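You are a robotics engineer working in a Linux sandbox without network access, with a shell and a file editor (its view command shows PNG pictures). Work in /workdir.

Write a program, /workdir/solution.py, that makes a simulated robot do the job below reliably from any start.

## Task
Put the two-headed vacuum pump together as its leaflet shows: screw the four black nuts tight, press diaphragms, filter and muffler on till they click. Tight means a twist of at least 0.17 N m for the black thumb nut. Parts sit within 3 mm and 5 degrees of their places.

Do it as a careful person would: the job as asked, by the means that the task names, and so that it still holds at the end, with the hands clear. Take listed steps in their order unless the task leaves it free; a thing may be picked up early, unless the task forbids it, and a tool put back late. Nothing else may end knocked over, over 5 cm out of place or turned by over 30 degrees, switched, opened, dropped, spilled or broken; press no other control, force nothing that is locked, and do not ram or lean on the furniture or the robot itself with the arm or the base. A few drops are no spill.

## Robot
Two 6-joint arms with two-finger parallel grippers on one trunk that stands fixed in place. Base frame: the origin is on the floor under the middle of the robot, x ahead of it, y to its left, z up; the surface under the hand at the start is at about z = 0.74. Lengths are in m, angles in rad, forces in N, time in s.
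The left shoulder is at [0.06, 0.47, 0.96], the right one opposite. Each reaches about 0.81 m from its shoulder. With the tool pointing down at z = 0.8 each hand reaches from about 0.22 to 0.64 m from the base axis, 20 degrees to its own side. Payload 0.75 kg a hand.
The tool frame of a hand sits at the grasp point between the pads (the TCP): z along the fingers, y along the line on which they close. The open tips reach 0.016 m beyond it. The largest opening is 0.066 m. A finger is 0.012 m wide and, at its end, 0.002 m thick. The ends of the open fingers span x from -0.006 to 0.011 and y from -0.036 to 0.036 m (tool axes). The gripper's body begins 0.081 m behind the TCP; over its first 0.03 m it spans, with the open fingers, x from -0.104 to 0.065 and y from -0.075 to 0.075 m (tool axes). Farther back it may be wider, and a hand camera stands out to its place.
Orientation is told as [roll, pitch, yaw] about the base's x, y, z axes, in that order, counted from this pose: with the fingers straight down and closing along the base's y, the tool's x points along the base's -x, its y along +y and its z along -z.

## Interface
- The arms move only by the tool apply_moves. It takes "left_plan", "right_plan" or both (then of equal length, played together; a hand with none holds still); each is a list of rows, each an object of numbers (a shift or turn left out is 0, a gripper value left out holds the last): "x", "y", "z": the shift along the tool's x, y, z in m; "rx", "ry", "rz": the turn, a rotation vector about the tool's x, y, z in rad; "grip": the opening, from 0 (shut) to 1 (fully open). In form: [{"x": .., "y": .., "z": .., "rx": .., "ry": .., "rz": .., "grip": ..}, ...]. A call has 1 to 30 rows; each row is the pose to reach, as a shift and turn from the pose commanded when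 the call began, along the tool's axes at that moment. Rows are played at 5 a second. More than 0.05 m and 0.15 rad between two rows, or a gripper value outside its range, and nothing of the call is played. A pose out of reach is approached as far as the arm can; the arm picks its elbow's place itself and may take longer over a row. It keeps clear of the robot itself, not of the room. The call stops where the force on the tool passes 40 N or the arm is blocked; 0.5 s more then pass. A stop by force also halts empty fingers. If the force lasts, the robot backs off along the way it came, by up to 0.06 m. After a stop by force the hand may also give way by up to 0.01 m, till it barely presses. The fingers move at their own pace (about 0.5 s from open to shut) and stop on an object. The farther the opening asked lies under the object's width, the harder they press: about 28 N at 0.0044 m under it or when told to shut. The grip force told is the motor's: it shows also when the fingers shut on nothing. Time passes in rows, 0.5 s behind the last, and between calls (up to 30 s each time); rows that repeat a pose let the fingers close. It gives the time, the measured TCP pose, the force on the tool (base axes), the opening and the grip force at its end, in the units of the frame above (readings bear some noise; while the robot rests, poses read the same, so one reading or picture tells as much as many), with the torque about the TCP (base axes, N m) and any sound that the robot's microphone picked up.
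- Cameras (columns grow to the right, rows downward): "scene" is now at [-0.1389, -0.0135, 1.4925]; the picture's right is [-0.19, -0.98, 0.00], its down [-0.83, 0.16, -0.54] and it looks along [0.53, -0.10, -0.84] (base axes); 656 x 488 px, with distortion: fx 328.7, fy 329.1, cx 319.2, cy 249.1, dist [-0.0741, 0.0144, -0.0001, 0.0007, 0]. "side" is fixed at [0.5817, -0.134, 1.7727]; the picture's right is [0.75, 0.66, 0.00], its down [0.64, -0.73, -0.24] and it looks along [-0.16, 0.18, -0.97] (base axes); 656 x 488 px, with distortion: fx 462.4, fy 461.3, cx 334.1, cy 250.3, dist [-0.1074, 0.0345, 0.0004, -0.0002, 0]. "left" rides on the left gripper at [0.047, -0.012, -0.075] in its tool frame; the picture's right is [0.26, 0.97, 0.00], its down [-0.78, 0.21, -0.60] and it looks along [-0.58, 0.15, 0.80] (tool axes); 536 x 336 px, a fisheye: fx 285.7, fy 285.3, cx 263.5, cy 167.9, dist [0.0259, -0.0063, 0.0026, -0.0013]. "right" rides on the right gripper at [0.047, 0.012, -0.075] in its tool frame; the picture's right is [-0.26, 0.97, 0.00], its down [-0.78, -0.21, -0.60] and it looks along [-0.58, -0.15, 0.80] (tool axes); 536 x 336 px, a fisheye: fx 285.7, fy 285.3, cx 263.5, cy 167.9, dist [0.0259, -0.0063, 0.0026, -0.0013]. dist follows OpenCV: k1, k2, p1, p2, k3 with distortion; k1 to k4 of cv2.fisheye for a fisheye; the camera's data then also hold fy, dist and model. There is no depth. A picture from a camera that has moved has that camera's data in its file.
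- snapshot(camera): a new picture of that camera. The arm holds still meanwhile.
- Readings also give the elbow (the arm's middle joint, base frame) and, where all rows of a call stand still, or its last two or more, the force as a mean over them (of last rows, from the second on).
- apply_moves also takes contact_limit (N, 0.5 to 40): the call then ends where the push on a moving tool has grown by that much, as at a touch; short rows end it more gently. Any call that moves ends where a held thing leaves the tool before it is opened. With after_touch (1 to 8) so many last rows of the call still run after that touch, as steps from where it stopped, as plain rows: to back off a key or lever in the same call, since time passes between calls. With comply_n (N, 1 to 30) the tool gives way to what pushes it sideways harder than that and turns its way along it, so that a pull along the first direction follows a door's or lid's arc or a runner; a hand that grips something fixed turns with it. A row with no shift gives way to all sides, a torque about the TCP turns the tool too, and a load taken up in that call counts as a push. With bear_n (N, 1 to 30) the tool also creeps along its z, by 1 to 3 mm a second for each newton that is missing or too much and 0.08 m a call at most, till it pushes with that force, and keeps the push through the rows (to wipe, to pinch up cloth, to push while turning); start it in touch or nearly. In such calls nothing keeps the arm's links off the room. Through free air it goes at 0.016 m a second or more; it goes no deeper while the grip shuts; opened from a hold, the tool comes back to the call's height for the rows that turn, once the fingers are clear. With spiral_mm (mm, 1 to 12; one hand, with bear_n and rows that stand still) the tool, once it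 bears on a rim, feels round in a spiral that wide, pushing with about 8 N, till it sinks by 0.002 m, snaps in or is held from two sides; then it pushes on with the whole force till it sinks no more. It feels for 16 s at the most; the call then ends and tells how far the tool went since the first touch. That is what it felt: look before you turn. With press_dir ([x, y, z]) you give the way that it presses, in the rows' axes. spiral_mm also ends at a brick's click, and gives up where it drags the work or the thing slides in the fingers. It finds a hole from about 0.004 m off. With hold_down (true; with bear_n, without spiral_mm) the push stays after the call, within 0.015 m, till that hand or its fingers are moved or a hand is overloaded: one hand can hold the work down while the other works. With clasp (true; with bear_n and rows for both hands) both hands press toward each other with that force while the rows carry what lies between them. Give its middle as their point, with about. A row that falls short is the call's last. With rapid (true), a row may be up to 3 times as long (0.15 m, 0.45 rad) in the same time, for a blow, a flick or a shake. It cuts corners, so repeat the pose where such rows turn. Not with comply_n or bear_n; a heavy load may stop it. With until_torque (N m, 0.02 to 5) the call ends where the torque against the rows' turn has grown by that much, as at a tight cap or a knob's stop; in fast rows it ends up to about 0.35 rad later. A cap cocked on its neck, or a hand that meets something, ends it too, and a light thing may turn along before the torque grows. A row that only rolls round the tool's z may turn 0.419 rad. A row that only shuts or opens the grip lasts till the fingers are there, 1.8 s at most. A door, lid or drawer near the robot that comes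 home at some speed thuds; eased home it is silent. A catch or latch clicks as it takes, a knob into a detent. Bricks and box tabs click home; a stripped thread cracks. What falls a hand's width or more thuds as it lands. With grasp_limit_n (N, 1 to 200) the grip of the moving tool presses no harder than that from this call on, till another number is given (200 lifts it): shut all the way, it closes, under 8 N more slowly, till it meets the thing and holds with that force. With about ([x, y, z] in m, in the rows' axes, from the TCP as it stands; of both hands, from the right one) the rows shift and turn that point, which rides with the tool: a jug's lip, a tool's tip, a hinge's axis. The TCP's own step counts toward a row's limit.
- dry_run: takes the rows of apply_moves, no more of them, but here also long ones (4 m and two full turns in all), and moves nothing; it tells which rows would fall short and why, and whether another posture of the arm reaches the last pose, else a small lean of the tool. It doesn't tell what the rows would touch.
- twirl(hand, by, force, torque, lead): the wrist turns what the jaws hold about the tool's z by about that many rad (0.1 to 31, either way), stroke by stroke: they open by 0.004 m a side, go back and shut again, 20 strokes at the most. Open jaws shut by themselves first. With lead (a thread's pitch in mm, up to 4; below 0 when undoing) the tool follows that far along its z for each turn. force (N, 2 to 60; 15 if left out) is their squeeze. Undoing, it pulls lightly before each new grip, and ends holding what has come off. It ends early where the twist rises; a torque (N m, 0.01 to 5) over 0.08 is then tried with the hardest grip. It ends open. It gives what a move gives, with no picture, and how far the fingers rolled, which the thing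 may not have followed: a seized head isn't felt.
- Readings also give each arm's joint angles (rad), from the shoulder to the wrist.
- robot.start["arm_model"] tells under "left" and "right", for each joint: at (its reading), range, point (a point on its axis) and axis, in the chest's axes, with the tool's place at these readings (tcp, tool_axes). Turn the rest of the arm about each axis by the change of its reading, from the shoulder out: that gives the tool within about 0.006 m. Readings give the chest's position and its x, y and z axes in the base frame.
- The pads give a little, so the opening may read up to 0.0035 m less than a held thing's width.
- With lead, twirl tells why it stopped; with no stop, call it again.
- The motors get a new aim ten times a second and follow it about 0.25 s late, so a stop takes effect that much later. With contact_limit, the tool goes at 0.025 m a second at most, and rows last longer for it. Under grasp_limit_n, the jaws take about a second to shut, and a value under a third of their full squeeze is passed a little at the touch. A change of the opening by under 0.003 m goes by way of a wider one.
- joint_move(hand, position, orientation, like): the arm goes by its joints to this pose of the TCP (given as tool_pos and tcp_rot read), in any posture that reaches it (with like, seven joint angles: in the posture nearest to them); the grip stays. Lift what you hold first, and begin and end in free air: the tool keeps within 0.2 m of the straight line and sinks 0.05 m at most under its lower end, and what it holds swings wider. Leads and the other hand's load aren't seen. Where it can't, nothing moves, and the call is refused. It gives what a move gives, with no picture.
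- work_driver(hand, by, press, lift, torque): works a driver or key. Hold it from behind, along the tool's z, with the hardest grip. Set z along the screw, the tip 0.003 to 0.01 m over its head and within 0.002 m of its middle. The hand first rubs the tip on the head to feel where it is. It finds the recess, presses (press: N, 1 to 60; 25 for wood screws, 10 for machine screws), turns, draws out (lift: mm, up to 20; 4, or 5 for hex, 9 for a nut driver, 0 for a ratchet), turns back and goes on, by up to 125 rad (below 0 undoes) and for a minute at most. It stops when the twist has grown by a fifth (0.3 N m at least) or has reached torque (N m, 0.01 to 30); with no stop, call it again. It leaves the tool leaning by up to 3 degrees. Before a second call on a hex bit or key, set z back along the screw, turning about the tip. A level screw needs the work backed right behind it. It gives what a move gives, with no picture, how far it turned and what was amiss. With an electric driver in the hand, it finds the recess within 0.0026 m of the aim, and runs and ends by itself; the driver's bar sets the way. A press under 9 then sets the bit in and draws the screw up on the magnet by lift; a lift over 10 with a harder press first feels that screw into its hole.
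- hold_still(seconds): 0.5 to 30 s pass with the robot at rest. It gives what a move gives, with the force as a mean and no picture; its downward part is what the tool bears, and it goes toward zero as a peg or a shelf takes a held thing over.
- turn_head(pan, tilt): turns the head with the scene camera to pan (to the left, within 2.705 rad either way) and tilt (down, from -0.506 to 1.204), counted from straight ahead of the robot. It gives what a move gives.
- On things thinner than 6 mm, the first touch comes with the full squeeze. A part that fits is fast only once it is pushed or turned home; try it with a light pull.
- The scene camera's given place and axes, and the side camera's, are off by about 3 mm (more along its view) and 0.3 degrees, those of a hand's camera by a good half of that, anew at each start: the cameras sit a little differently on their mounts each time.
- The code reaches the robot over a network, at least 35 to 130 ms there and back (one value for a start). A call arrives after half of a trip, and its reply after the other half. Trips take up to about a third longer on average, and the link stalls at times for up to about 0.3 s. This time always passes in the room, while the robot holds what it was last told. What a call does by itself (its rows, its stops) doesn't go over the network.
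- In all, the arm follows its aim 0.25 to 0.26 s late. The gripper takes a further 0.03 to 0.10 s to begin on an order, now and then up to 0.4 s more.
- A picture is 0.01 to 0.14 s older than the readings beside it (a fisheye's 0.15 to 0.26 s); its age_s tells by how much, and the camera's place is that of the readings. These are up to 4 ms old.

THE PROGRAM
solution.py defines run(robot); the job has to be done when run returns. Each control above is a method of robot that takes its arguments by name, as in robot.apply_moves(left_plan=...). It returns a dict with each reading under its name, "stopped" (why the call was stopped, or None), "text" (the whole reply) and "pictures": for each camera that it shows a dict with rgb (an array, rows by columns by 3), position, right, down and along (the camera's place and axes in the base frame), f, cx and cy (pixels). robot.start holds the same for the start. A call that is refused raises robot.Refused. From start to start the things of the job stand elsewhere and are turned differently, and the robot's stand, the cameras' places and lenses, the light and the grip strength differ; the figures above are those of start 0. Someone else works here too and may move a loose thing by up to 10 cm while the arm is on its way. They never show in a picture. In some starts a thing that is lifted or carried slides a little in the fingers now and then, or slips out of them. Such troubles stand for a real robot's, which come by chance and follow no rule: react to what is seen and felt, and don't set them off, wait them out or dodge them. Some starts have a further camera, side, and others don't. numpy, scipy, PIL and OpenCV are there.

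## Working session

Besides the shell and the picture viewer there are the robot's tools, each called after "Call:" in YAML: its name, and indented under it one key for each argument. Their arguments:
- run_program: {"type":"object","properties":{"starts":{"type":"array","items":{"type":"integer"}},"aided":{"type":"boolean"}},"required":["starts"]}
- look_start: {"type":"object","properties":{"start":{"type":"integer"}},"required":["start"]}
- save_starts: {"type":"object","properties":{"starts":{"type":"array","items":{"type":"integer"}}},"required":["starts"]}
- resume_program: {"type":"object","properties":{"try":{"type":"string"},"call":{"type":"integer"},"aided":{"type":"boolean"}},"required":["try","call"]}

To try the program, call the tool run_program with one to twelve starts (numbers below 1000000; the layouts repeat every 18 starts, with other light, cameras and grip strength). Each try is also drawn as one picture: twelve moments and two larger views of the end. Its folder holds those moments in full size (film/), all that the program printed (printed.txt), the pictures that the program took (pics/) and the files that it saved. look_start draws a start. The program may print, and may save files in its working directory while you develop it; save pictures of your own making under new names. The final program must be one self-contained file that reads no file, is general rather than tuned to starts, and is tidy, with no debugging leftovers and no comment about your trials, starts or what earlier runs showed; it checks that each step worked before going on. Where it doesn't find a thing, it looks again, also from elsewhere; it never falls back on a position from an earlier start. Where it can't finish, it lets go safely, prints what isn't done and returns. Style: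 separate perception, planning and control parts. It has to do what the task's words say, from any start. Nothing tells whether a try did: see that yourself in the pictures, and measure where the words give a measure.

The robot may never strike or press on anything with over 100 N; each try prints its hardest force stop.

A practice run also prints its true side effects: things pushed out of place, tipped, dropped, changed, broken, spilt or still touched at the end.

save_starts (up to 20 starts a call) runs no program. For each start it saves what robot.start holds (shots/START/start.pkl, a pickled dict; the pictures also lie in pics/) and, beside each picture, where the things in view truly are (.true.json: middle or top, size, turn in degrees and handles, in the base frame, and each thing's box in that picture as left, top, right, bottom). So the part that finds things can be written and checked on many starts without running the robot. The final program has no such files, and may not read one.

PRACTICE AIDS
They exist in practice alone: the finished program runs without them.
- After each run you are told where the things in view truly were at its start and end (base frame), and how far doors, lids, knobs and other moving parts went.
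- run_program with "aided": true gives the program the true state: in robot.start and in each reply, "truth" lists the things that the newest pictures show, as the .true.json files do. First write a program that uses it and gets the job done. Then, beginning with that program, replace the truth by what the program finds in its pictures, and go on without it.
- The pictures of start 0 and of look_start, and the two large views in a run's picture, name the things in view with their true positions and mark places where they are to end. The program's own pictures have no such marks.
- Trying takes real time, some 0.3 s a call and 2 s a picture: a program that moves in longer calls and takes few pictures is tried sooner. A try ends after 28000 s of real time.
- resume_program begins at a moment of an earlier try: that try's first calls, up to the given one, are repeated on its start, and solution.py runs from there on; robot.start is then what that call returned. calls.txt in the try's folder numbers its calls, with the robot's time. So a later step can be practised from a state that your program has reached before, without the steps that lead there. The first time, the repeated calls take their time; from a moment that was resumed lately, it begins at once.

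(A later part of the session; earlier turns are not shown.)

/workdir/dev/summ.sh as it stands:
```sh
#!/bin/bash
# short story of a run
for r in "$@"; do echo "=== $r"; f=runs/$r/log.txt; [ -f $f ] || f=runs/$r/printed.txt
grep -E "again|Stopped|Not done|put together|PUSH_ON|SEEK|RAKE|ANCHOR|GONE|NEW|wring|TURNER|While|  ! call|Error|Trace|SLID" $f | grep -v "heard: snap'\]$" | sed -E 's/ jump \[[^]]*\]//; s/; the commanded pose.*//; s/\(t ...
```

Call:
run_program:
  starts: [200,201,202,203,205,206,208,211,212,214,215,216]

```text
start 200: the program ran to its end; ended at 1394 s after 808 calls; force stops 1, the hardest at 40 N; side effects: none; picture: runs/049_start200/film.png
truly, at the start (base frame, m): valve plate middle [0.562, 0.127, 0.745], turned -87.0 degrees; blue pump head middle [0.536, -0.294, 0.752], turned -52.0 degrees; valve plate middle [0.559, -0.191, 0.745], turned -96.0 degrees; red pump head middle [0.555, 0.225, 0.752], turned -102.0 degrees; link pipe middle [0.419, -0.005, 0.753], turned -73.0 degrees; pump diaphragm middle [0.659, 0.138, 0.747], turned -66.0 degrees; black thumb nut middle [0.416, 0.098, 0.747], turned -106.0 degrees; black thumb nut middle [0.327, 0.085, 0.747], turned -85.0 degrees; pump diaphragm middle [0.658, -0.21, 0.747], turned -109.0 degrees; black thumb nut middle [0.35, -0.019, 0.747], turned -127.0 degrees; black thumb nut middle [0.416, -0.23, 0.747], turned -123.0 degrees; inlet filter middle [0.621, -0.306, 0.76], turned -91.0 degrees; exhaust muffler middle [0.699, 0.257, 0.755], turned -116.0 degrees; pump drive middle [0.54, -0.025, 0.79], turned -90.0 degrees
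truly, at the end (base frame, m): valve plate middle [0.54, 0.045, 0.811], turned -90.0 degrees; blue pump head middle [0.539, 0.044, 0.828], turned -89.0 degrees; valve plate middle [0.54, -0.095, 0.811], turned -89.0 degrees; red pump head middle [0.539, -0.096, 0.828], turned -89.0 degrees; link pipe middle [0.539, -0.026, 0.841], turned -90.0 degrees; pump diaphragm middle [0.54, 0.045, 0.808], turned -108.0 degrees; black thumb nut middle [0.58, 0.045, 0.835], turned -76.0 degrees; black thumb nut middle [0.5, 0.045, 0.835], turned -96.0 degrees; pump diaphragm middle [0.54, -0.095, 0.808], turned -73.0 degrees; black thumb nut middle [0.5, -0.095, 0.835], turned 170.0 degrees; black thumb nut middle [0.58, -0.095, 0.835], turned 156.0 degrees; inlet filter middle [0.538, 0.06, 0.851], turned -19.0 degrees; exhaust muffler middle [0.539, -0.112, 0.847], turned 169.0 degrees; ejector silencer middle [0.43, -0.575, 0.754], turned -90.0 degrees; cup stem middle [0.56, -0.445, 0.769], turned 90.0 degrees; cup stem middle [0.56, -0.485, 0.769], turned 90.0 degrees
right diaphragm: the pump diaphragm is no longer where it was; trying again.
The pump is put together.

start 201: the program ran to its end; ended at 1367 s after 772 calls; force stops 0; side effects: none; picture: runs/049_start201/film.png
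truly, at the start (base frame, m): valve plate middle [0.566, 0.133, 0.745], turned -85.0 degrees; blue pump head middle [0.511, -0.325, 0.752], turned -103.0 degrees; valve plate middle [0.548, -0.224, 0.745], turned -104.0 degrees; red pump head middle [0.455, 0.22, 0.752], turned -86.0 degrees; link pipe middle [0.389, -0.008, 0.753], turned -78.0 degrees; pump diaphragm middle [0.661, 0.103, 0.747], turned -100.0 degrees; black thumb nut middle [0.478, 0.141, 0.747], turned -70.0 degrees; black thumb nut middle [0.376, 0.107, 0.747], turned -123.0 degrees; pump diaphragm middle [0.662, -0.205, 0.747], turned -78.0 degrees; black thumb nut middle [0.444, -0.098, 0.747], turned -70.0 degrees; black thumb nut middle [0.36, -0.14, 0.747], turned -120.0 degrees; inlet filter middle [0.63, -0.326, 0.76], turned -111.0 degrees; exhaust muffler middle [0.631, 0.251, 0.755], turned -84.0 degrees; pump drive middle [0.54, -0.025, 0.79], turned -90.0 degrees
truly, at the end (base frame, m): valve plate middle [0.54, 0.045, 0.811], turned 90.0 degrees; blue pump head middle [0.539, 0.044, 0.828], turned -90.0 degrees; valve plate middle [0.539, -0.095, 0.811], turned -90.0 degrees; red pump head middle [0.539, -0.095, 0.828], turned -89.0 degrees; link pipe middle [0.538, -0.026, 0.841], turned -90.0 degrees; pump diaphragm middle [0.54, 0.045, 0.808], turned -129.0 degrees; black thumb nut middle [0.58, 0.044, 0.835], turned -67.0 degrees; black thumb nut middle [0.5, 0.045, 0.835], turned 169.0 degrees; pump diaphragm middle [0.539, -0.095, 0.808], turned -83.0 degrees; black thumb nut middle [0.579, -0.096, 0.835], turned -92.0 degrees; black thumb nut middle [0.499, -0.095, 0.835], turned -163.0 degrees; inlet filter middle [0.539, 0.06, 0.851], turned -119.0 degrees; exhaust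 muffler middle [0.539, -0.111, 0.847], turned -139.0 degrees; ejector silencer middle [0.43, -0.575, 0.754], turned -90.0 degrees; cup stem middle [0.56, -0.445, 0.769], turned 90.0 degrees; cup stem middle [0.56, -0.485, 0.769], turned 90.0 degrees
right diaphragm: the pump diaphragm is no longer where it was; trying again.
The pump is put together.

start 202: the program ran to its end; ended at 1365 s after 787 calls; force stops 0; side effects: none; picture: runs/049_start202/film.png
truly, at the start (base frame, m): valve plate middle [0.57, 0.174, 0.745], turned -106.0 degrees; blue pump head middle [0.543, -0.278, 0.752], turned -73.0 degrees; valve plate middle [0.56, -0.182, 0.745], turned -88.0 degrees; red pump head middle [0.438, 0.229, 0.752], turned -86.0 degrees; link pipe middle [0.418, -0.015, 0.753], turned -69.0 degrees; pump diaphragm middle [0.669, 0.166, 0.747], turned -85.0 degrees; black thumb nut middle [0.347, 0.034, 0.747], turned -73.0 degrees; black thumb nut middle [0.467, 0.116, 0.747], turned -69.0 degrees; pump diaphragm middle [0.659, -0.143, 0.747], turned -96.0 degrees; black thumb nut middle [0.436, -0.118, 0.747], turned -87.0 degrees; black thumb nut middle [0.377, -0.131, 0.747], turned -116.0 degrees; inlet filter middle [0.639, -0.254, 0.76], turned -68.0 degrees; exhaust muffler middle [0.681, 0.259, 0.755], turned -81.0 degrees; pump drive middle [0.54, -0.025, 0.79], turned -90.0 degrees
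truly, at the end (base frame, m): valve plate middle [0.54, 0.044, 0.811], turned -90.0 degrees; blue pump head middle [0.539, 0.043, 0.828], turned -90.0 degrees; valve plate middle [0.54, -0.095, 0.811], turned -90.0 degrees; red pump head middle [0.539, -0.096, 0.828], turned -89.0 degrees; link pipe middle [0.538, -0.026, 0.841], turned -90.0 degrees; pump diaphragm middle [0.54, 0.044, 0.808], turned -130.0 degrees; black thumb nut middle [0.5, 0.044, 0.835], turned -114.0 degrees; black thumb nut middle [0.58, 0.044, 0.835], turned -63.0 degrees; pump diaphragm middle [0.54, -0.096, 0.808], turned -19.0 degrees; black thumb nut middle [0.58, -0.096, 0.835], turned -162.0 degrees; black thumb nut middle [0.5, -0.096, 0.835], turned -162.0 degrees; inlet filter middle [0.539, 0.059, 0.851], turned -72.0 degrees; exhaust muffler middle [0.539, -0.112, 0.847], turned -162.0 degrees; ejector silencer middle [0.43, -0.575, 0.754], turned -90.0 degrees; cup stem middle [0.56, -0.445, 0.769], turned 90.0 degrees; cup stem middle [0.56, -0.485, 0.769], turned 90.0 degrees
right diaphragm: the pump diaphragm is no longer where it was; trying again.
The pump is put together.

start 203: the program ran to its end; ended at 1449 s after 830 calls; force stops 0; side effects: none; picture: runs/049_start203/film.png
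truly, at the start (base frame, m): valve plate middle [0.536, 0.14, 0.745], turned -85.0 degrees; blue pump head middle [0.433, -0.279, 0.752], turned -80.0 degrees; valve plate middle [0.527, -0.176, 0.745], turned -92.0 degrees; red pump head middle [0.535, 0.225, 0.752], turned -102.0 degrees; link pipe middle [0.421, -0.041, 0.753], turned -99.0 degrees; pump diaphragm middle [0.628, 0.142, 0.747], turned -87.0 degrees; black thumb nut middle [0.372, 0.085, 0.747], turned -59.0 degrees; black thumb nut middle [0.43, 0.108, 0.747], turned -87.0 degrees; pump diaphragm middle [0.578, -0.283, 0.747], turned -107.0 degrees; black thumb nut middle [0.347, -0.022, 0.747], turned -113.0 degrees; black thumb nut middle [0.372, -0.153, 0.747], turned -111.0 degrees; inlet filter middle [0.549, -0.344, 0.76], turned -87.0 degrees; exhaust muffler middle [0.668, 0.212, 0.755], turned -89.0 degrees; pump drive middle [0.54, -0.025, 0.79], turned -90.0 degrees
truly, at the end (base frame, m): valve plate middle [0.54, 0.045, 0.811], turned -90.0 degrees; blue pump head middle [0.538, 0.044, 0.828], turned -90.0 degrees; valve plate middle [0.539, -0.095, 0.811], turned -90.0 degrees; red pump head middle [0.539, -0.095, 0.828], turned -89.0 degrees; link pipe middle [0.538, -0.025, 0.841], turned -90.0 degrees; pump diaphragm middle [0.539, 0.045, 0.808], turned -128.0 degrees; black thumb nut middle [0.499, 0.045, 0.835], turned -121.0 degrees; black thumb nut middle [0.579, 0.045, 0.835], turned -74.0 degrees; pump diaphragm middle [0.54, -0.095, 0.808], turned -92.0 degrees; black thumb nut middle [0.5, -0.095, 0.835], turned -165.0 degrees; black thumb nut middle [0.58, -0.095, 0.835], turned 165.0 degrees; inlet filter middle [0.538, 0.06, 0.851], turned -19.0 degrees; exhaust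 muffler middle [0.539, -0.111, 0.847], turned -109.0 degrees; ejector silencer middle [0.43, -0.575, 0.754], turned -90.0 degrees; cup stem middle [0.56, -0.445, 0.769], turned 90.0 degrees; cup stem middle [0.56, -0.485, 0.769], turned 90.0 degrees
The pump is put together.

start 205: the program ran to its end; ended at 1411 s after 799 calls; force stops 0; side effects: none; picture: runs/049_start205/film.png
truly, at the start (base frame, m): valve plate middle [0.537, 0.142, 0.745], turned -103.0 degrees; blue pump head middle [0.55, -0.31, 0.752], turned -84.0 degrees; valve plate middle [0.559, -0.2, 0.745], turned -107.0 degrees; red pump head middle [0.559, 0.242, 0.752], turned -97.0 degrees; link pipe middle [0.403, -0.024, 0.753], turned -114.0 degrees; pump diaphragm middle [0.665, 0.137, 0.747], turned -82.0 degrees; black thumb nut middle [0.393, 0.113, 0.747], turned -75.0 degrees; black thumb nut middle [0.446, 0.192, 0.747], turned -85.0 degrees; pump diaphragm middle [0.669, -0.218, 0.747], turned -84.0 degrees; black thumb nut middle [0.375, -0.139, 0.747], turned -102.0 degrees; black thumb nut middle [0.409, -0.217, 0.747], turned -86.0 degrees; inlet filter middle [0.757, -0.264, 0.76], turned -91.0 degrees; exhaust muffler middle [0.69, 0.221, 0.755], turned -78.0 degrees; pump drive middle [0.54, -0.025, 0.79], turned -90.0 degrees
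truly, at the end (base frame, m): valve plate middle [0.541, 0.044, 0.811], turned -90.0 degrees; blue pump head middle [0.541, 0.043, 0.828], turned -90.0 degrees; valve plate middle [0.54, -0.095, 0.811], turned -90.0 degrees; red pump head middle [0.539, -0.096, 0.828], turned -90.0 degrees; link pipe middle [0.54, -0.026, 0.841], turned -91.0 degrees; pump diaphragm middle [0.54, 0.044, 0.808], turned -126.0 degrees; black thumb nut middle [0.5, 0.044, 0.835], turned -82.0 degrees; black thumb nut middle [0.58, 0.044, 0.835], turned -90.0 degrees; pump diaphragm middle [0.54, -0.096, 0.808], turned -35.0 degrees; black thumb nut middle [0.5, -0.096, 0.835], turned -147.0 degrees; black thumb nut middle [0.58, -0.096, 0.835], turned -179.0 degrees; inlet filter middle [0.541, 0.059, 0.851], turned 22.0 degrees; exhaust muffler middle [0.539, -0.112, 0.847], turned -99.0 degrees; ejector silencer middle [0.43, -0.575, 0.754], turned -90.0 degrees; cup stem middle [0.56, -0.445, 0.769], turned 90.0 degrees; cup stem middle [0.56, -0.485, 0.769], turned 90.0 degrees
left valve plate: the valve plate is no longer where it was; trying again.
The pump is put together.

start 206: the program ran to its end; ended at 1345 s after 764 calls; force stops 0; side effects: none; picture: runs/049_start206/film.png
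truly, at the start (base frame, m): valve plate middle [0.538, 0.134, 0.745], turned -82.0 degrees; blue pump head middle [0.535, -0.285, 0.752], turned -61.0 degrees; valve plate middle [0.556, -0.192, 0.745], turned -89.0 degrees; red pump head middle [0.563, 0.238, 0.752], turned -88.0 degrees; link pipe middle [0.391, -0.061, 0.753], turned -92.0 degrees; pump diaphragm middle [0.633, 0.1, 0.747], turned -93.0 degrees; black thumb nut middle [0.365, 0.061, 0.747], turned -73.0 degrees; black thumb nut middle [0.433, 0.162, 0.747], turned -113.0 degrees; pump diaphragm middle [0.663, -0.191, 0.747], turned -92.0 degrees; black thumb nut middle [0.349, -0.068, 0.747], turned -105.0 degrees; black thumb nut middle [0.412, -0.219, 0.747], turned -58.0 degrees; inlet filter middle [0.639, -0.272, 0.76], turned -106.0 degrees; exhaust muffler middle [0.675, 0.237, 0.755], turned -110.0 degrees; pump drive middle [0.54, -0.025, 0.79], turned -90.0 degrees
truly, at the end (base frame, m): valve plate middle [0.536, 0.044, 0.811], turned -90.0 degrees; blue pump head middle [0.536, 0.044, 0.828], turned -90.0 degrees; valve plate middle [0.538, -0.094, 0.811], turned -90.0 degrees; red pump head middle [0.536, -0.095, 0.828], turned -88.0 degrees; link pipe middle [0.536, -0.025, 0.841], turned -90.0 degrees; pump diaphragm middle [0.537, 0.045, 0.808], turned -123.0 degrees; black thumb nut middle [0.497, 0.045, 0.835], turned -157.0 degrees; black thumb nut middle [0.577, 0.045, 0.835], turned 161.0 degrees; pump diaphragm middle [0.537, -0.095, 0.808], turned -75.0 degrees; black thumb nut middle [0.497, -0.095, 0.835], turned 174.0 degrees; black thumb nut middle [0.577, -0.095, 0.835], turned -151.0 degrees; inlet filter middle [0.536, 0.06, 0.851], turned -112.0 degrees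; exhaust muffler middle [0.537, -0.111, 0.847], turned -153.0 degrees; ejector silencer middle [0.43, -0.575, 0.754], turned -90.0 degrees; cup stem middle [0.56, -0.445, 0.769], turned 90.0 degrees; cup stem middle [0.56, -0.485, 0.769], turned 90.0 degrees
right diaphragm: the pump diaphragm is no longer where it was; trying again.
The pump is put together.

start 208: the program ran to its end; ended at 1430 s after 792 calls; force stops 1, the hardest at 40 N; side effects: none; picture: runs/049_start208/film.png
truly, at the start (base frame, m): valve plate middle [0.55, 0.144, 0.745], turned -88.0 degrees; blue pump head middle [0.58, -0.322, 0.752], turned -121.0 degrees; valve plate middle [0.525, -0.192, 0.745], turned -87.0 degrees; red pump head middle [0.531, 0.235, 0.752], turned -79.0 degrees; link pipe middle [0.434, -0.031, 0.753], turned -68.0 degrees; pump diaphragm middle [0.655, 0.157, 0.747], turned -98.0 degrees; black thumb nut middle [0.377, 0.088, 0.747], turned -95.0 degrees; black thumb nut middle [0.308, 0.01, 0.747], turned -52.0 degrees; pump diaphragm middle [0.648, -0.097, 0.747], turned -96.0 degrees; black thumb nut middle [0.364, -0.028, 0.747], turned -112.0 degrees; black thumb nut middle [0.411, -0.232, 0.747], turned -106.0 degrees; inlet filter middle [0.735, -0.266, 0.76], turned -95.0 degrees; exhaust muffler middle [0.632, 0.268, 0.755], turned -82.0 degrees; pump drive middle [0.54, -0.025, 0.79], turned -90.0 degrees
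truly, at the end (base frame, m): valve plate middle [0.535, 0.05, 0.811], turned -90.0 degrees; blue pump head middle [0.534, 0.049, 0.828], turned -90.0 degrees; valve plate middle [0.534, -0.089, 0.811], turned -90.0 degrees; red pump head middle [0.534, -0.09, 0.828], turned -89.0 degrees; link pipe middle [0.534, -0.02, 0.841], turned 90.0 degrees; pump diaphragm middle [0.535, 0.05, 0.808], turned -140.0 degrees; black thumb nut middle [0.575, 0.05, 0.835], turned -80.0 degrees; black thumb nut middle [0.495, -0.09, 0.835], turned -159.0 degrees; pump diaphragm middle [0.535, -0.09, 0.808], turned -84.0 degrees; black thumb nut middle [0.495, 0.05, 0.835], turned -124.0 degrees; black thumb nut middle [0.575, -0.09, 0.835], turned -96.0 degrees; inlet filter middle [0.534, 0.065, 0.851], turned -51.0 degrees; exhaust muffler middle [0.534, -0.106, 0.847], turned -141.0 degrees; cup stem middle [0.56, -0.445, 0.769], turned 90.0 degrees; ejector silencer middle [0.43, -0.575, 0.754], turned -90.0 degrees; cup stem middle [0.56, -0.485, 0.769], turned 90.0 degrees
The pump is put together.

start 211: the program ran to its end; ended at 1407 s after 789 calls; force stops 0; side effects: none; picture: runs/049_start211/film.png
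truly, at the start (base frame, m): valve plate middle [0.531, 0.133, 0.745], turned -88.0 degrees; blue pump head middle [0.543, -0.291, 0.752], turned -120.0 degrees; valve plate middle [0.552, -0.193, 0.745], turned -83.0 degrees; red pump head middle [0.575, 0.224, 0.752], turned -102.0 degrees; link pipe middle [0.442, -0.018, 0.753], turned -75.0 degrees; pump diaphragm middle [0.642, 0.139, 0.747], turned -74.0 degrees; black thumb nut middle [0.339, -0.028, 0.747], turned -80.0 degrees; black thumb nut middle [0.326, 0.066, 0.747], turned -106.0 degrees; pump diaphragm middle [0.633, -0.103, 0.747], turned -92.0 degrees; black thumb nut middle [0.384, -0.145, 0.747], turned -105.0 degrees; black thumb nut middle [0.362, -0.084, 0.747], turned -84.0 degrees; inlet filter middle [0.662, -0.223, 0.76], turned -86.0 degrees; exhaust muffler middle [0.695, 0.259, 0.755], turned -93.0 degrees; pump drive middle [0.54, -0.025, 0.79], turned -90.0 degrees
truly, at the end (base frame, m): valve plate middle [0.525, 0.056, 0.811], turned -90.0 degrees; blue pump head middle [0.526, 0.056, 0.828], turned -90.0 degrees; valve plate middle [0.526, -0.082, 0.811], turned -90.0 degrees; red pump head middle [0.525, -0.083, 0.828], turned -89.0 degrees; link pipe middle [0.525, -0.013, 0.841], turned -91.0 degrees; pump diaphragm middle [0.525, 0.057, 0.808], turned -114.0 degrees; black thumb nut middle [0.485, 0.057, 0.835], turned -166.0 degrees; black thumb nut middle [0.565, 0.058, 0.835], turned -175.0 degrees; pump diaphragm middle [0.526, -0.083, 0.808], turned -82.0 degrees; black thumb nut middle [0.566, -0.082, 0.835], turned -105.0 degrees; black thumb nut middle [0.486, -0.083, 0.835], turned -143.0 degrees; inlet filter middle [0.526, 0.072, 0.851], turned -29.0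 degrees; exhaust muffler middle [0.525, -0.099, 0.847], turned -115.0 degrees; ejector silencer middle [0.43, -0.575, 0.754], turned -90.0 degrees; cup stem middle [0.56, -0.445, 0.769], turned 90.0 degrees; cup stem middle [0.56, -0.485, 0.769], turned 90.0 degrees
The pump is put together.

start 212: the program ran to its end; ended at 1363 s after 795 calls; force stops 0; side effects: none; picture: runs/049_start212/film.png
truly, at the start (base frame, m): valve plate middle [0.545, 0.137, 0.745], turned -82.0 degrees; blue pump head middle [0.464, -0.285, 0.752], turned -68.0 degrees; valve plate middle [0.526, -0.19, 0.745], turned -82.0 degrees; red pump head middle [0.465, 0.248, 0.752], turned -95.0 degrees; link pipe middle [0.443, -0.035, 0.753], turned -92.0 degrees; pump diaphragm middle [0.655, 0.1, 0.747], turned -62.0 degrees; black thumb nut middle [0.371, 0.022, 0.747], turned -116.0 degrees; black thumb nut middle [0.447, 0.135, 0.747], turned -100.0 degrees; pump diaphragm middle [0.636, -0.13, 0.747], turned -97.0 degrees; black thumb nut middle [0.369, -0.091, 0.747], turned -107.0 degrees; black thumb nut middle [0.422, -0.187, 0.747], turned -54.0 degrees; inlet filter middle [0.698, -0.297, 0.76], turned -86.0 degrees; exhaust muffler middle [0.677, 0.186, 0.755], turned -93.0 degrees; pump drive middle [0.54, -0.025, 0.79], turned -90.0 degrees
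truly, at the end (base frame, m): valve plate middle [0.54, 0.044, 0.811], turned -90.0 degrees; blue pump head middle [0.539, 0.043, 0.828], turned -90.0 degrees; valve plate middle [0.539, -0.096, 0.811], turned -90.0 degrees; red pump head middle [0.539, -0.096, 0.828], turned -90.0 degrees; link pipe middle [0.539, -0.026, 0.841], turned -90.0 degrees; pump diaphragm middle [0.54, 0.044, 0.808], turned -98.0 degrees; black thumb nut middle [0.5, 0.044, 0.835], turned -137.0 degrees; black thumb nut middle [0.58, 0.044, 0.835], turned -89.0 degrees; pump diaphragm middle [0.54, -0.096, 0.808], turned -89.0 degrees; black thumb nut middle [0.5, -0.096, 0.835], turned -160.0 degrees; black thumb nut middle [0.58, -0.096, 0.835], turned -42.0 degrees; inlet filter middle [0.539, 0.059, 0.851], turned -88.0 degrees; exhaust muffler middle [0.539, -0.112, 0.847], turned -155.0 degrees; ejector silencer middle [0.43, -0.575, 0.754], turned -90.0 degrees; cup stem middle [0.56, -0.445, 0.769], turned 90.0 degrees; cup stem middle [0.56, -0.485, 0.769], turned 90.0 degrees
The pump is put together.

start 214: the program ran to its end; ended at 1423 s after 813 calls; force stops 0; side effects: none; picture: runs/049_start214/film.png
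truly, at the start (base frame, m): valve plate middle [0.561, 0.151, 0.745], turned -87.0 degrees; blue pump head middle [0.547, -0.283, 0.752], turned -91.0 degrees; valve plate middle [0.525, -0.181, 0.745], turned -97.0 degrees; red pump head middle [0.472, 0.253, 0.752], turned -91.0 degrees; link pipe middle [0.431, -0.029, 0.753], turned -67.0 degrees; pump diaphragm middle [0.636, 0.07, 0.747], turned -79.0 degrees; black thumb nut middle [0.476, 0.143, 0.747], turned -100.0 degrees; black thumb nut middle [0.358, 0.088, 0.747], turned -121.0 degrees; pump diaphragm middle [0.666, -0.2, 0.747], turned -90.0 degrees; black thumb nut middle [0.358, -0.062, 0.747], turned -88.0 degrees; black thumb nut middle [0.413, -0.153, 0.747], turned -120.0 degrees; inlet filter middle [0.633, -0.31, 0.76], turned -64.0 degrees; exhaust muffler middle [0.613, 0.261, 0.755], turned -82.0 degrees; pump drive middle [0.54, -0.025, 0.79], turned -90.0 degrees
truly, at the end (base frame, m): valve plate middle [0.538, 0.044, 0.811], turned -89.0 degrees; blue pump head middle [0.537, 0.045, 0.828], turned -89.0 degrees; valve plate middle [0.538, -0.094, 0.811], turned -89.0 degrees; red pump head middle [0.538, -0.094, 0.828], turned -89.0 degrees; link pipe middle [0.538, -0.025, 0.841], turned -90.0 degrees; pump diaphragm middle [0.538, 0.045, 0.808], turned -87.0 degrees; black thumb nut middle [0.578, 0.046, 0.835], turned -82.0 degrees; black thumb nut middle [0.498, 0.045, 0.835], turned -154.0 degrees; pump diaphragm middle [0.539, -0.095, 0.808], turned -45.0 degrees; black thumb nut middle [0.499, -0.095, 0.835], turned -131.0 degrees; black thumb nut middle [0.579, -0.094, 0.835], turned 159.0 degrees; inlet filter middle [0.537, 0.061, 0.851], turned -65.0 degrees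; exhaust muffler middle [0.539, -0.11, 0.847], turned -136.0 degrees; ejector silencer middle [0.43, -0.575, 0.754], turned -90.0 degrees; cup stem middle [0.56, -0.445, 0.769], turned 90.0 degrees; cup stem middle [0.56, -0.485, 0.769], turned 90.0 degrees
red head: the red pump head is no longer where it was; trying again.
The pump is put together.

start 215: the program ran to its end; ended at 1413 s after 782 calls; force stops 0; side effects: none; picture: runs/049_start215/film.png
truly, at the start (base frame, m): valve plate middle [0.578, 0.137, 0.745], turned -93.0 degrees; blue pump head middle [0.479, -0.288, 0.752], turned -104.0 degrees; valve plate middle [0.541, -0.185, 0.745], turned -99.0 degrees; red pump head middle [0.566, 0.234, 0.752], turned -111.0 degrees; link pipe middle [0.439, -0.014, 0.753], turned -86.0 degrees; pump diaphragm middle [0.674, 0.103, 0.747], turned -85.0 degrees; black thumb nut middle [0.486, 0.118, 0.747], turned -77.0 degrees; black thumb nut middle [0.342, 0.101, 0.747], turned -64.0 degrees; pump diaphragm middle [0.658, -0.18, 0.747], turned -76.0 degrees; black thumb nut middle [0.382, -0.138, 0.747], turned -76.0 degrees; black thumb nut middle [0.384, -0.053, 0.747], turned -63.0 degrees; inlet filter middle [0.583, -0.325, 0.76], turned -114.0 degrees; exhaust muffler middle [0.667, 0.173, 0.755], turned -77.0 degrees; pump drive middle [0.54, -0.025, 0.79], turned -90.0 degrees
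truly, at the end (base frame, m): valve plate middle [0.538, 0.044, 0.811], turned -90.0 degrees; blue pump head middle [0.538, 0.044, 0.828], turned -90.0 degrees; valve plate middle [0.538, -0.096, 0.811], turned 91.0 degrees; red pump head middle [0.538, -0.096, 0.828], turned -89.0 degrees; link pipe middle [0.538, -0.026, 0.841], turned -90.0 degrees; pump diaphragm middle [0.539, 0.045, 0.808], turned -118.0 degrees; black thumb nut middle [0.579, 0.045, 0.835], turned -70.0 degrees; black thumb nut middle [0.499, 0.045, 0.835], turned -72.0 degrees; pump diaphragm middle [0.539, -0.095, 0.808], turned -31.0 degrees; black thumb nut middle [0.579, -0.095, 0.835], turned -75.0 degrees; black thumb nut middle [0.499, -0.095, 0.835], turned -123.0 degrees; inlet filter middle [0.537, 0.06, 0.851], turned -121.0 degrees; exhaust muffler middle [0.539, -0.112, 0.847], turned -81.0 degrees; ejector silencer middle [0.43, -0.575, 0.754], turned -90.0 degrees; cup stem middle [0.56, -0.445, 0.769], turned 90.0 degrees; cup stem middle [0.56, -0.485, 0.769], turned 90.0 degrees
red head: the red pump head slipped out of the fingers; trying again.
The pump is put together.

start 216: the program ran to its end; ended at 1443 s after 828 calls; force stops 0; side effects: none; picture: runs/049_start216/film.png
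truly, at the start (base frame, m): valve plate middle [0.576, 0.18, 0.745], turned -80.0 degrees; blue pump head middle [0.501, -0.281, 0.752], turned -69.0 degrees; valve plate middle [0.539, -0.185, 0.745], turned -87.0 degrees; red pump head middle [0.451, 0.224, 0.752], turned -92.0 degrees; link pipe middle [0.443, -0.018, 0.753], turned -90.0 degrees; pump diaphragm middle [0.668, 0.145, 0.747], turned -90.0 degrees; black thumb nut middle [0.367, 0.07, 0.747], turned -114.0 degrees; black thumb nut middle [0.449, 0.145, 0.747], turned -57.0 degrees; pump diaphragm middle [0.662, -0.094, 0.747], turned -116.0 degrees; black thumb nut middle [0.361, -0.104, 0.747], turned -77.0 degrees; black thumb nut middle [0.425, -0.155, 0.747], turned -90.0 degrees; inlet filter middle [0.649, -0.21, 0.76], turned -104.0 degrees; exhaust muffler middle [0.664, 0.228, 0.755], turned -58.0 degrees; pump drive middle [0.54, -0.025, 0.79], turned -90.0 degrees
truly, at the end (base frame, m): valve plate middle [0.528, 0.074, 0.811], turned -92.0 degrees; blue pump head middle [0.529, 0.074, 0.828], turned -92.0 degrees; valve plate middle [0.523, -0.064, 0.811], turned -92.0 degrees; red pump head middle [0.522, -0.066, 0.828], turned -92.0 degrees; link pipe middle [0.525, 0.004, 0.841], turned -93.0 degrees; pump diaphragm middle [0.528, 0.075, 0.808], turned -128.0 degrees; black thumb nut middle [0.488, 0.076, 0.835], turned -159.0 degrees; black thumb nut middle [0.568, 0.073, 0.835], turned -52.0 degrees; pump diaphragm middle [0.523, -0.065, 0.808], turned -93.0 degrees; black thumb nut middle [0.483, -0.063, 0.835], turned -133.0 degrees; black thumb nut middle [0.563, -0.067, 0.835], turned -84.0 degrees; inlet filter middle [0.53, 0.09, 0.851], turned -53.0 degrees;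 exhaust muffler middle [0.521, -0.082, 0.847], turned -93.0 degrees; ejector silencer middle [0.43, -0.575, 0.754], turned -90.0 degrees; cup stem middle [0.56, -0.445, 0.769], turned 90.0 degrees; cup stem middle [0.56, -0.485, 0.769], turned 90.0 degrees
blue head: the blue pump head slipped out of the fingers; trying again.
near left nut: the black thumb nut is no longer where it was; trying again.
The pump is put together.
```

```bash
cd /workdir; cp solution_049.py solution_safe049.py; for s in 200 208 215 216; do echo == $s; grep -n -i -E "stop|thud|left the" runs/049_start$s/calls.txt | cut -c1-220 | head -8; done; head -5 runs/049_start200/calls.txt | cut -c1-200
```

```text
== 200
== 208
== 215
== 216
1 2.0 s apply_moves
2 2.8 s joint_move
3 5.6 s apply_moves
4 6.4 s joint_move
5 7.6 s turn_head
```

View /workdir/runs/049_start216/film.png

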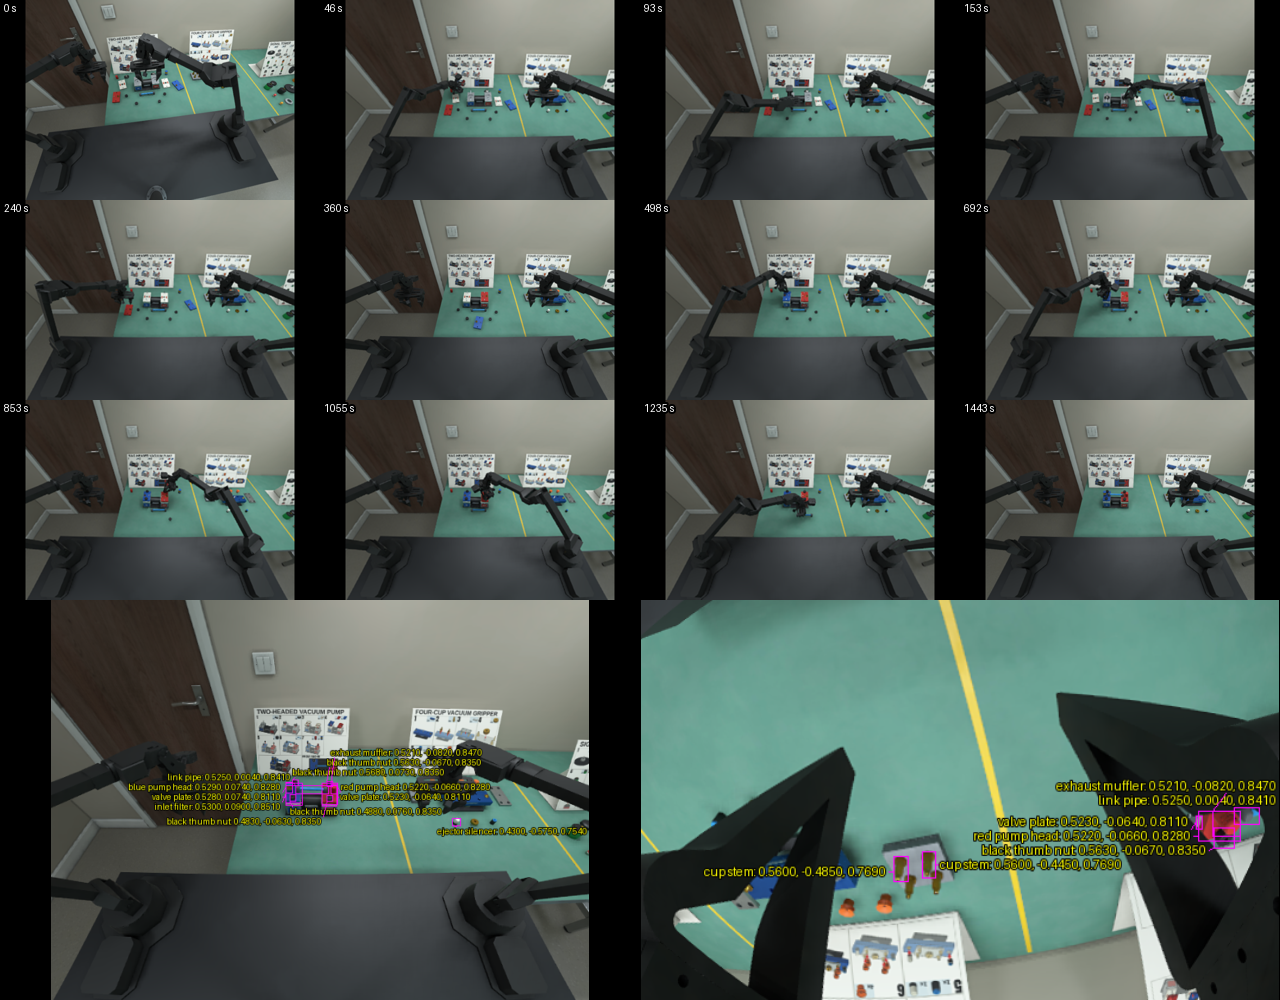

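```bash
cd /workdir; cat runs/049_start200/printed.txt; ls runs/049_start200; for f in $(grep -l "RAKE" runs/0[34]*/log.txt); do r=$(basename $(dirname $f)); echo "$r rakes $(grep -c ' RAKE ' $f) stops $(grep -c 'passed its limit' $f) $(grep -E 'Stopped|put together' $f | cut -c1-90)"; grep -E " RAKE" $f | cut -c1-130; done; W=150 dev/summ.sh 042_start143 | head -60
```

```text
right diaphragm: the pump diaphragm is no longer where it was; trying again.
The pump is put together.
calls.txt
film
film.png
pics
printed.txt
solution.py
030_start11 rakes 1 stops 0 The pump is put together.
  RAKE pump diaphragm [671. 103. 740.] pull [   9. -124.    0.]
  RAKED [array([658.,  65.]), array([ 668., -164.])]
030_start3 rakes 2 stops 0 The pump is put together.
  RAKE pump diaphragm [666. 103. 740.] pull [  13. -104.    0.]
  RAKED [array([660.,  24.]), array([ 662., -206.])]
  RAKE pump diaphragm [664.  22. 740.] pull [  0. 135.   0.]
  RAKED [array([657., 139.]), array([540.,  45.])]
031_start71 rakes 1 stops 0 The pump is put together.
  RAKE pump diaphragm [648.  49. 740.] pull [ 0. 95.  0.]
  RAKED [array([658., 124.]), array([ 658., -180.])]
039_start104 rakes 2 stops 0 Stopped: the far left nut could not be made fast.
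  RAKE blue pump head [ 462. -280.  740.] pull [-42. -28.   0.]
  RAKED [array([ 432., -305.])]
  RAKE blue pump head [ 429. -300.  740.] pull [-42. -28.   0.]
  RAKED [array([ 400., -327.])]
039_start108 rakes 1 stops 3 The pump is put together.
  RAKE pump diaphragm [642.  55. 740.] pull [-19.  75.   0.]
  RAKED [array([631., 108.]), array([662., -94.])]
039_start109 rakes 1 stops 3 The pump is put together.
  RAKE pump diaphragm [631.  22. 740.] pull [ 0. 75.  0.]
  RAKED [array([617.,  65.]), array([ 650., -146.])]
040_start121 rakes 1 stops 4 The pump is put together.
  RAKE pump diaphragm [663. -41. 740.] pull [ -17. -115.    0.]
  RAKED [array([531.,  51.]), array([ 670., -132.])]
042_start137 rakes 1 stops 0 
  RAKE pump diaphragm [676. -82. 740.] pull [-18. -95.   0.]
  RAKED [array([540.,  45.]), array([ 661., -163.])]
042_start143 rakes 1 stops 12 Stopped: no pump diaphragm is to be had for the right diaphragm.
  RAKE pump diaphragm [656.   9. 740.] pull [-37.  73.   0.]
044_start161 rakes 1 stops 0 Stopped: no link pipe is to be had for the link pipe.
  RAKE pump diaphragm [659. -86. 740.] pull [  0. -75.   0.]
  RAKED [array([540.,  45.]), array([ 652., -140.])]
047_start172 rakes 1 stops 0 The pump is put together.
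  RAKE pump diaphragm [658.  64. 740.] pull [-19.  75.   0.]
  RAKED [array([633., 100.]), array([648., -97.])]
=== 042_start143
 look v0009 t14.3 r B0.89 filt61:0.6 | NEW blue pump head [ 476.19 -287.72] | NEW black thumb nut [380.83 -52.03] | GONE blue pump head [ 474.25 -285.
 look v0011 t17.5 r B0.80  | NEW inlet filter [ 579.34 -325.76] | GONE inlet filter [ 572.34 -320.46]
 look v0025 t49.6 l B0.81 muff71:0.6 | GONE pump diaphragm [670.77  98.24]
left diaphragm: the pump diaphragm is no longer where it was; trying again.
 look v0028 t52.3 l B0.85 muff65:0.7 | NEW pump diaphragm [655.92   9.46]
  RAKE pump diaphragm [656.   9. 740.] pull [-37.  73.   0.]
   ! call 43 t=82.1 stopped in row 2 (left hand): the held thing left the tool
left diaphragm: the link pipe slipped out of the fingers; trying again.
  ANCHOR c47 l adriftTrue miss [ 1.5  1.2 -4.3] st0.366
   ! call 59 t=107.2 stopped in row 5 (left hand): the force on the tool passed its limit at 40 N 
   ! call 60 t=108.6 stopped in row 5 (left hand): the force on the tool passed its limit at 40 N 
   ! call 61 t=110.0 stopped in row 5 (left hand): the force on the tool passed its limit at 40 N 
  ANCHOR c66 l adriftTrue miss [ -2.4   2.2 -11.3] st0.576
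   ! call 75 t=127.6 stopped in row 5 (left hand): the force on the tool passed its limit at 40 N 
   ! call 76 t=128.9 stopped in row 4 (left hand): the force on the tool passed its limit at 40 N 
   ! call 77 t=130.3 stopped in row 5 (left hand): the force on the tool passed its limit at 40 N 
  ANCHOR c82 l adriftTrue miss [ -4.8   2.1 -11.2] st0.573
   ! call 93 t=149.9 stopped in row 5 (left hand): the force on the tool passed its limit at 40 N 
   ! call 94 t=151.3 stopped in row 5 (left hand): the force on the tool passed its limit at 40 N 
   ! call 95 t=152.9 stopped in row 5 (left hand): the force on the tool passed its limit at 40 N 
 look v0099 t157.2 l B0.84  | GONE black thumb nut [484.13 118.59]
  ANCHOR c100 l adriftTrue miss [ -7.4   0.3 -10.2] st0.576
   ! call 108 t=170.5 stopped in row 4 (left hand): the force on the tool passed its limit at 40 N 
   ! call 109 t=171.9 stopped in row 4 (left hand): the force on the tool passed its limit at 40 N 
   ! call 110 t=173.2 stopped in row 4 (left hand): the force on the tool passed its limit at 40 N 
  ANCHOR c116 l adriftTrue miss [-4.5 -0.1 -6.9] st0.369
Stopped: no pump diaphragm is to be had for the right diaphragm.
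Not done: right diaphragm, right valve plate, left valve plate, red head, blue head, far left nut, near left nut, far right nut, near right nut, link 
```

```bash
cd /workdir; cmp solution.py solution_safe049.py && echo same; cat src/a_geometry.py src/b_shapes.py | grep -nE "#|\"\"\"" | cut -c1-150 | head -60; grep -nE "open\(|pickle|truth|import |print\(" solution.py
```

```text
same
1:"""Assembles the two-headed vacuum pump in the order of its leaflet.
5:"""
15:    """A step did not work."""
18:# ======================================================================
19:# Geometry
20:# ======================================================================
28:    """The rotation matrix of a rotation vector."""
50:    """A rigid frame: rotation R and position p."""
78:        """Shifted by step[:3] and turned about its origin by step[3:], in the parent's axes."""
94:    """A tool at p that points down, and by tilt towards heading."""
99:    """How far two poses are apart, with the turn counted as a length."""
110:    """Maps points in a camera's axes to pixels and back."""
120:        """The pixels at which these points show."""
137:        """The unit rays through these pixels."""
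148:# ======================================================================
149:# Shapes: the parts as boxes and cylinders
150:# ======================================================================
162:    """A box, or a cylinder along one axis. Sizes are given in mm. Marks are very thin solids."""
171:        """Points on the edges that may show from eye, and their tangents."""
207:        """Where the rays enter and leave, and the axis of the face they enter (3 for a curved one)."""
223:        """The signed distance of points from the surface."""
233:        """The colour expected on the faces across x, y and z, and on a curved one."""
256:    """A rigid set of solids. Its origin is the middle of its underside."""
271:        """For each unit ray: the distance to the first hit (inf for none), the solid and the face."""
6:from functools import cached_property
7:from itertools import combinations_with_replacement
9:import cv2
10:import numpy as np
11:from scipy.spatial.transform import Rotation
2046:                print(f"While letting go: {trouble}.")
2186:        print(f"{seat.name}: {trouble}; trying again.")
2320:                print(f"While letting go: {trouble}.")
2328:        print(f"Stopped: {trouble}.")
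2331:    print("Not done: " + ", ".join(left) + "." if left else "The pump is put together.")
```

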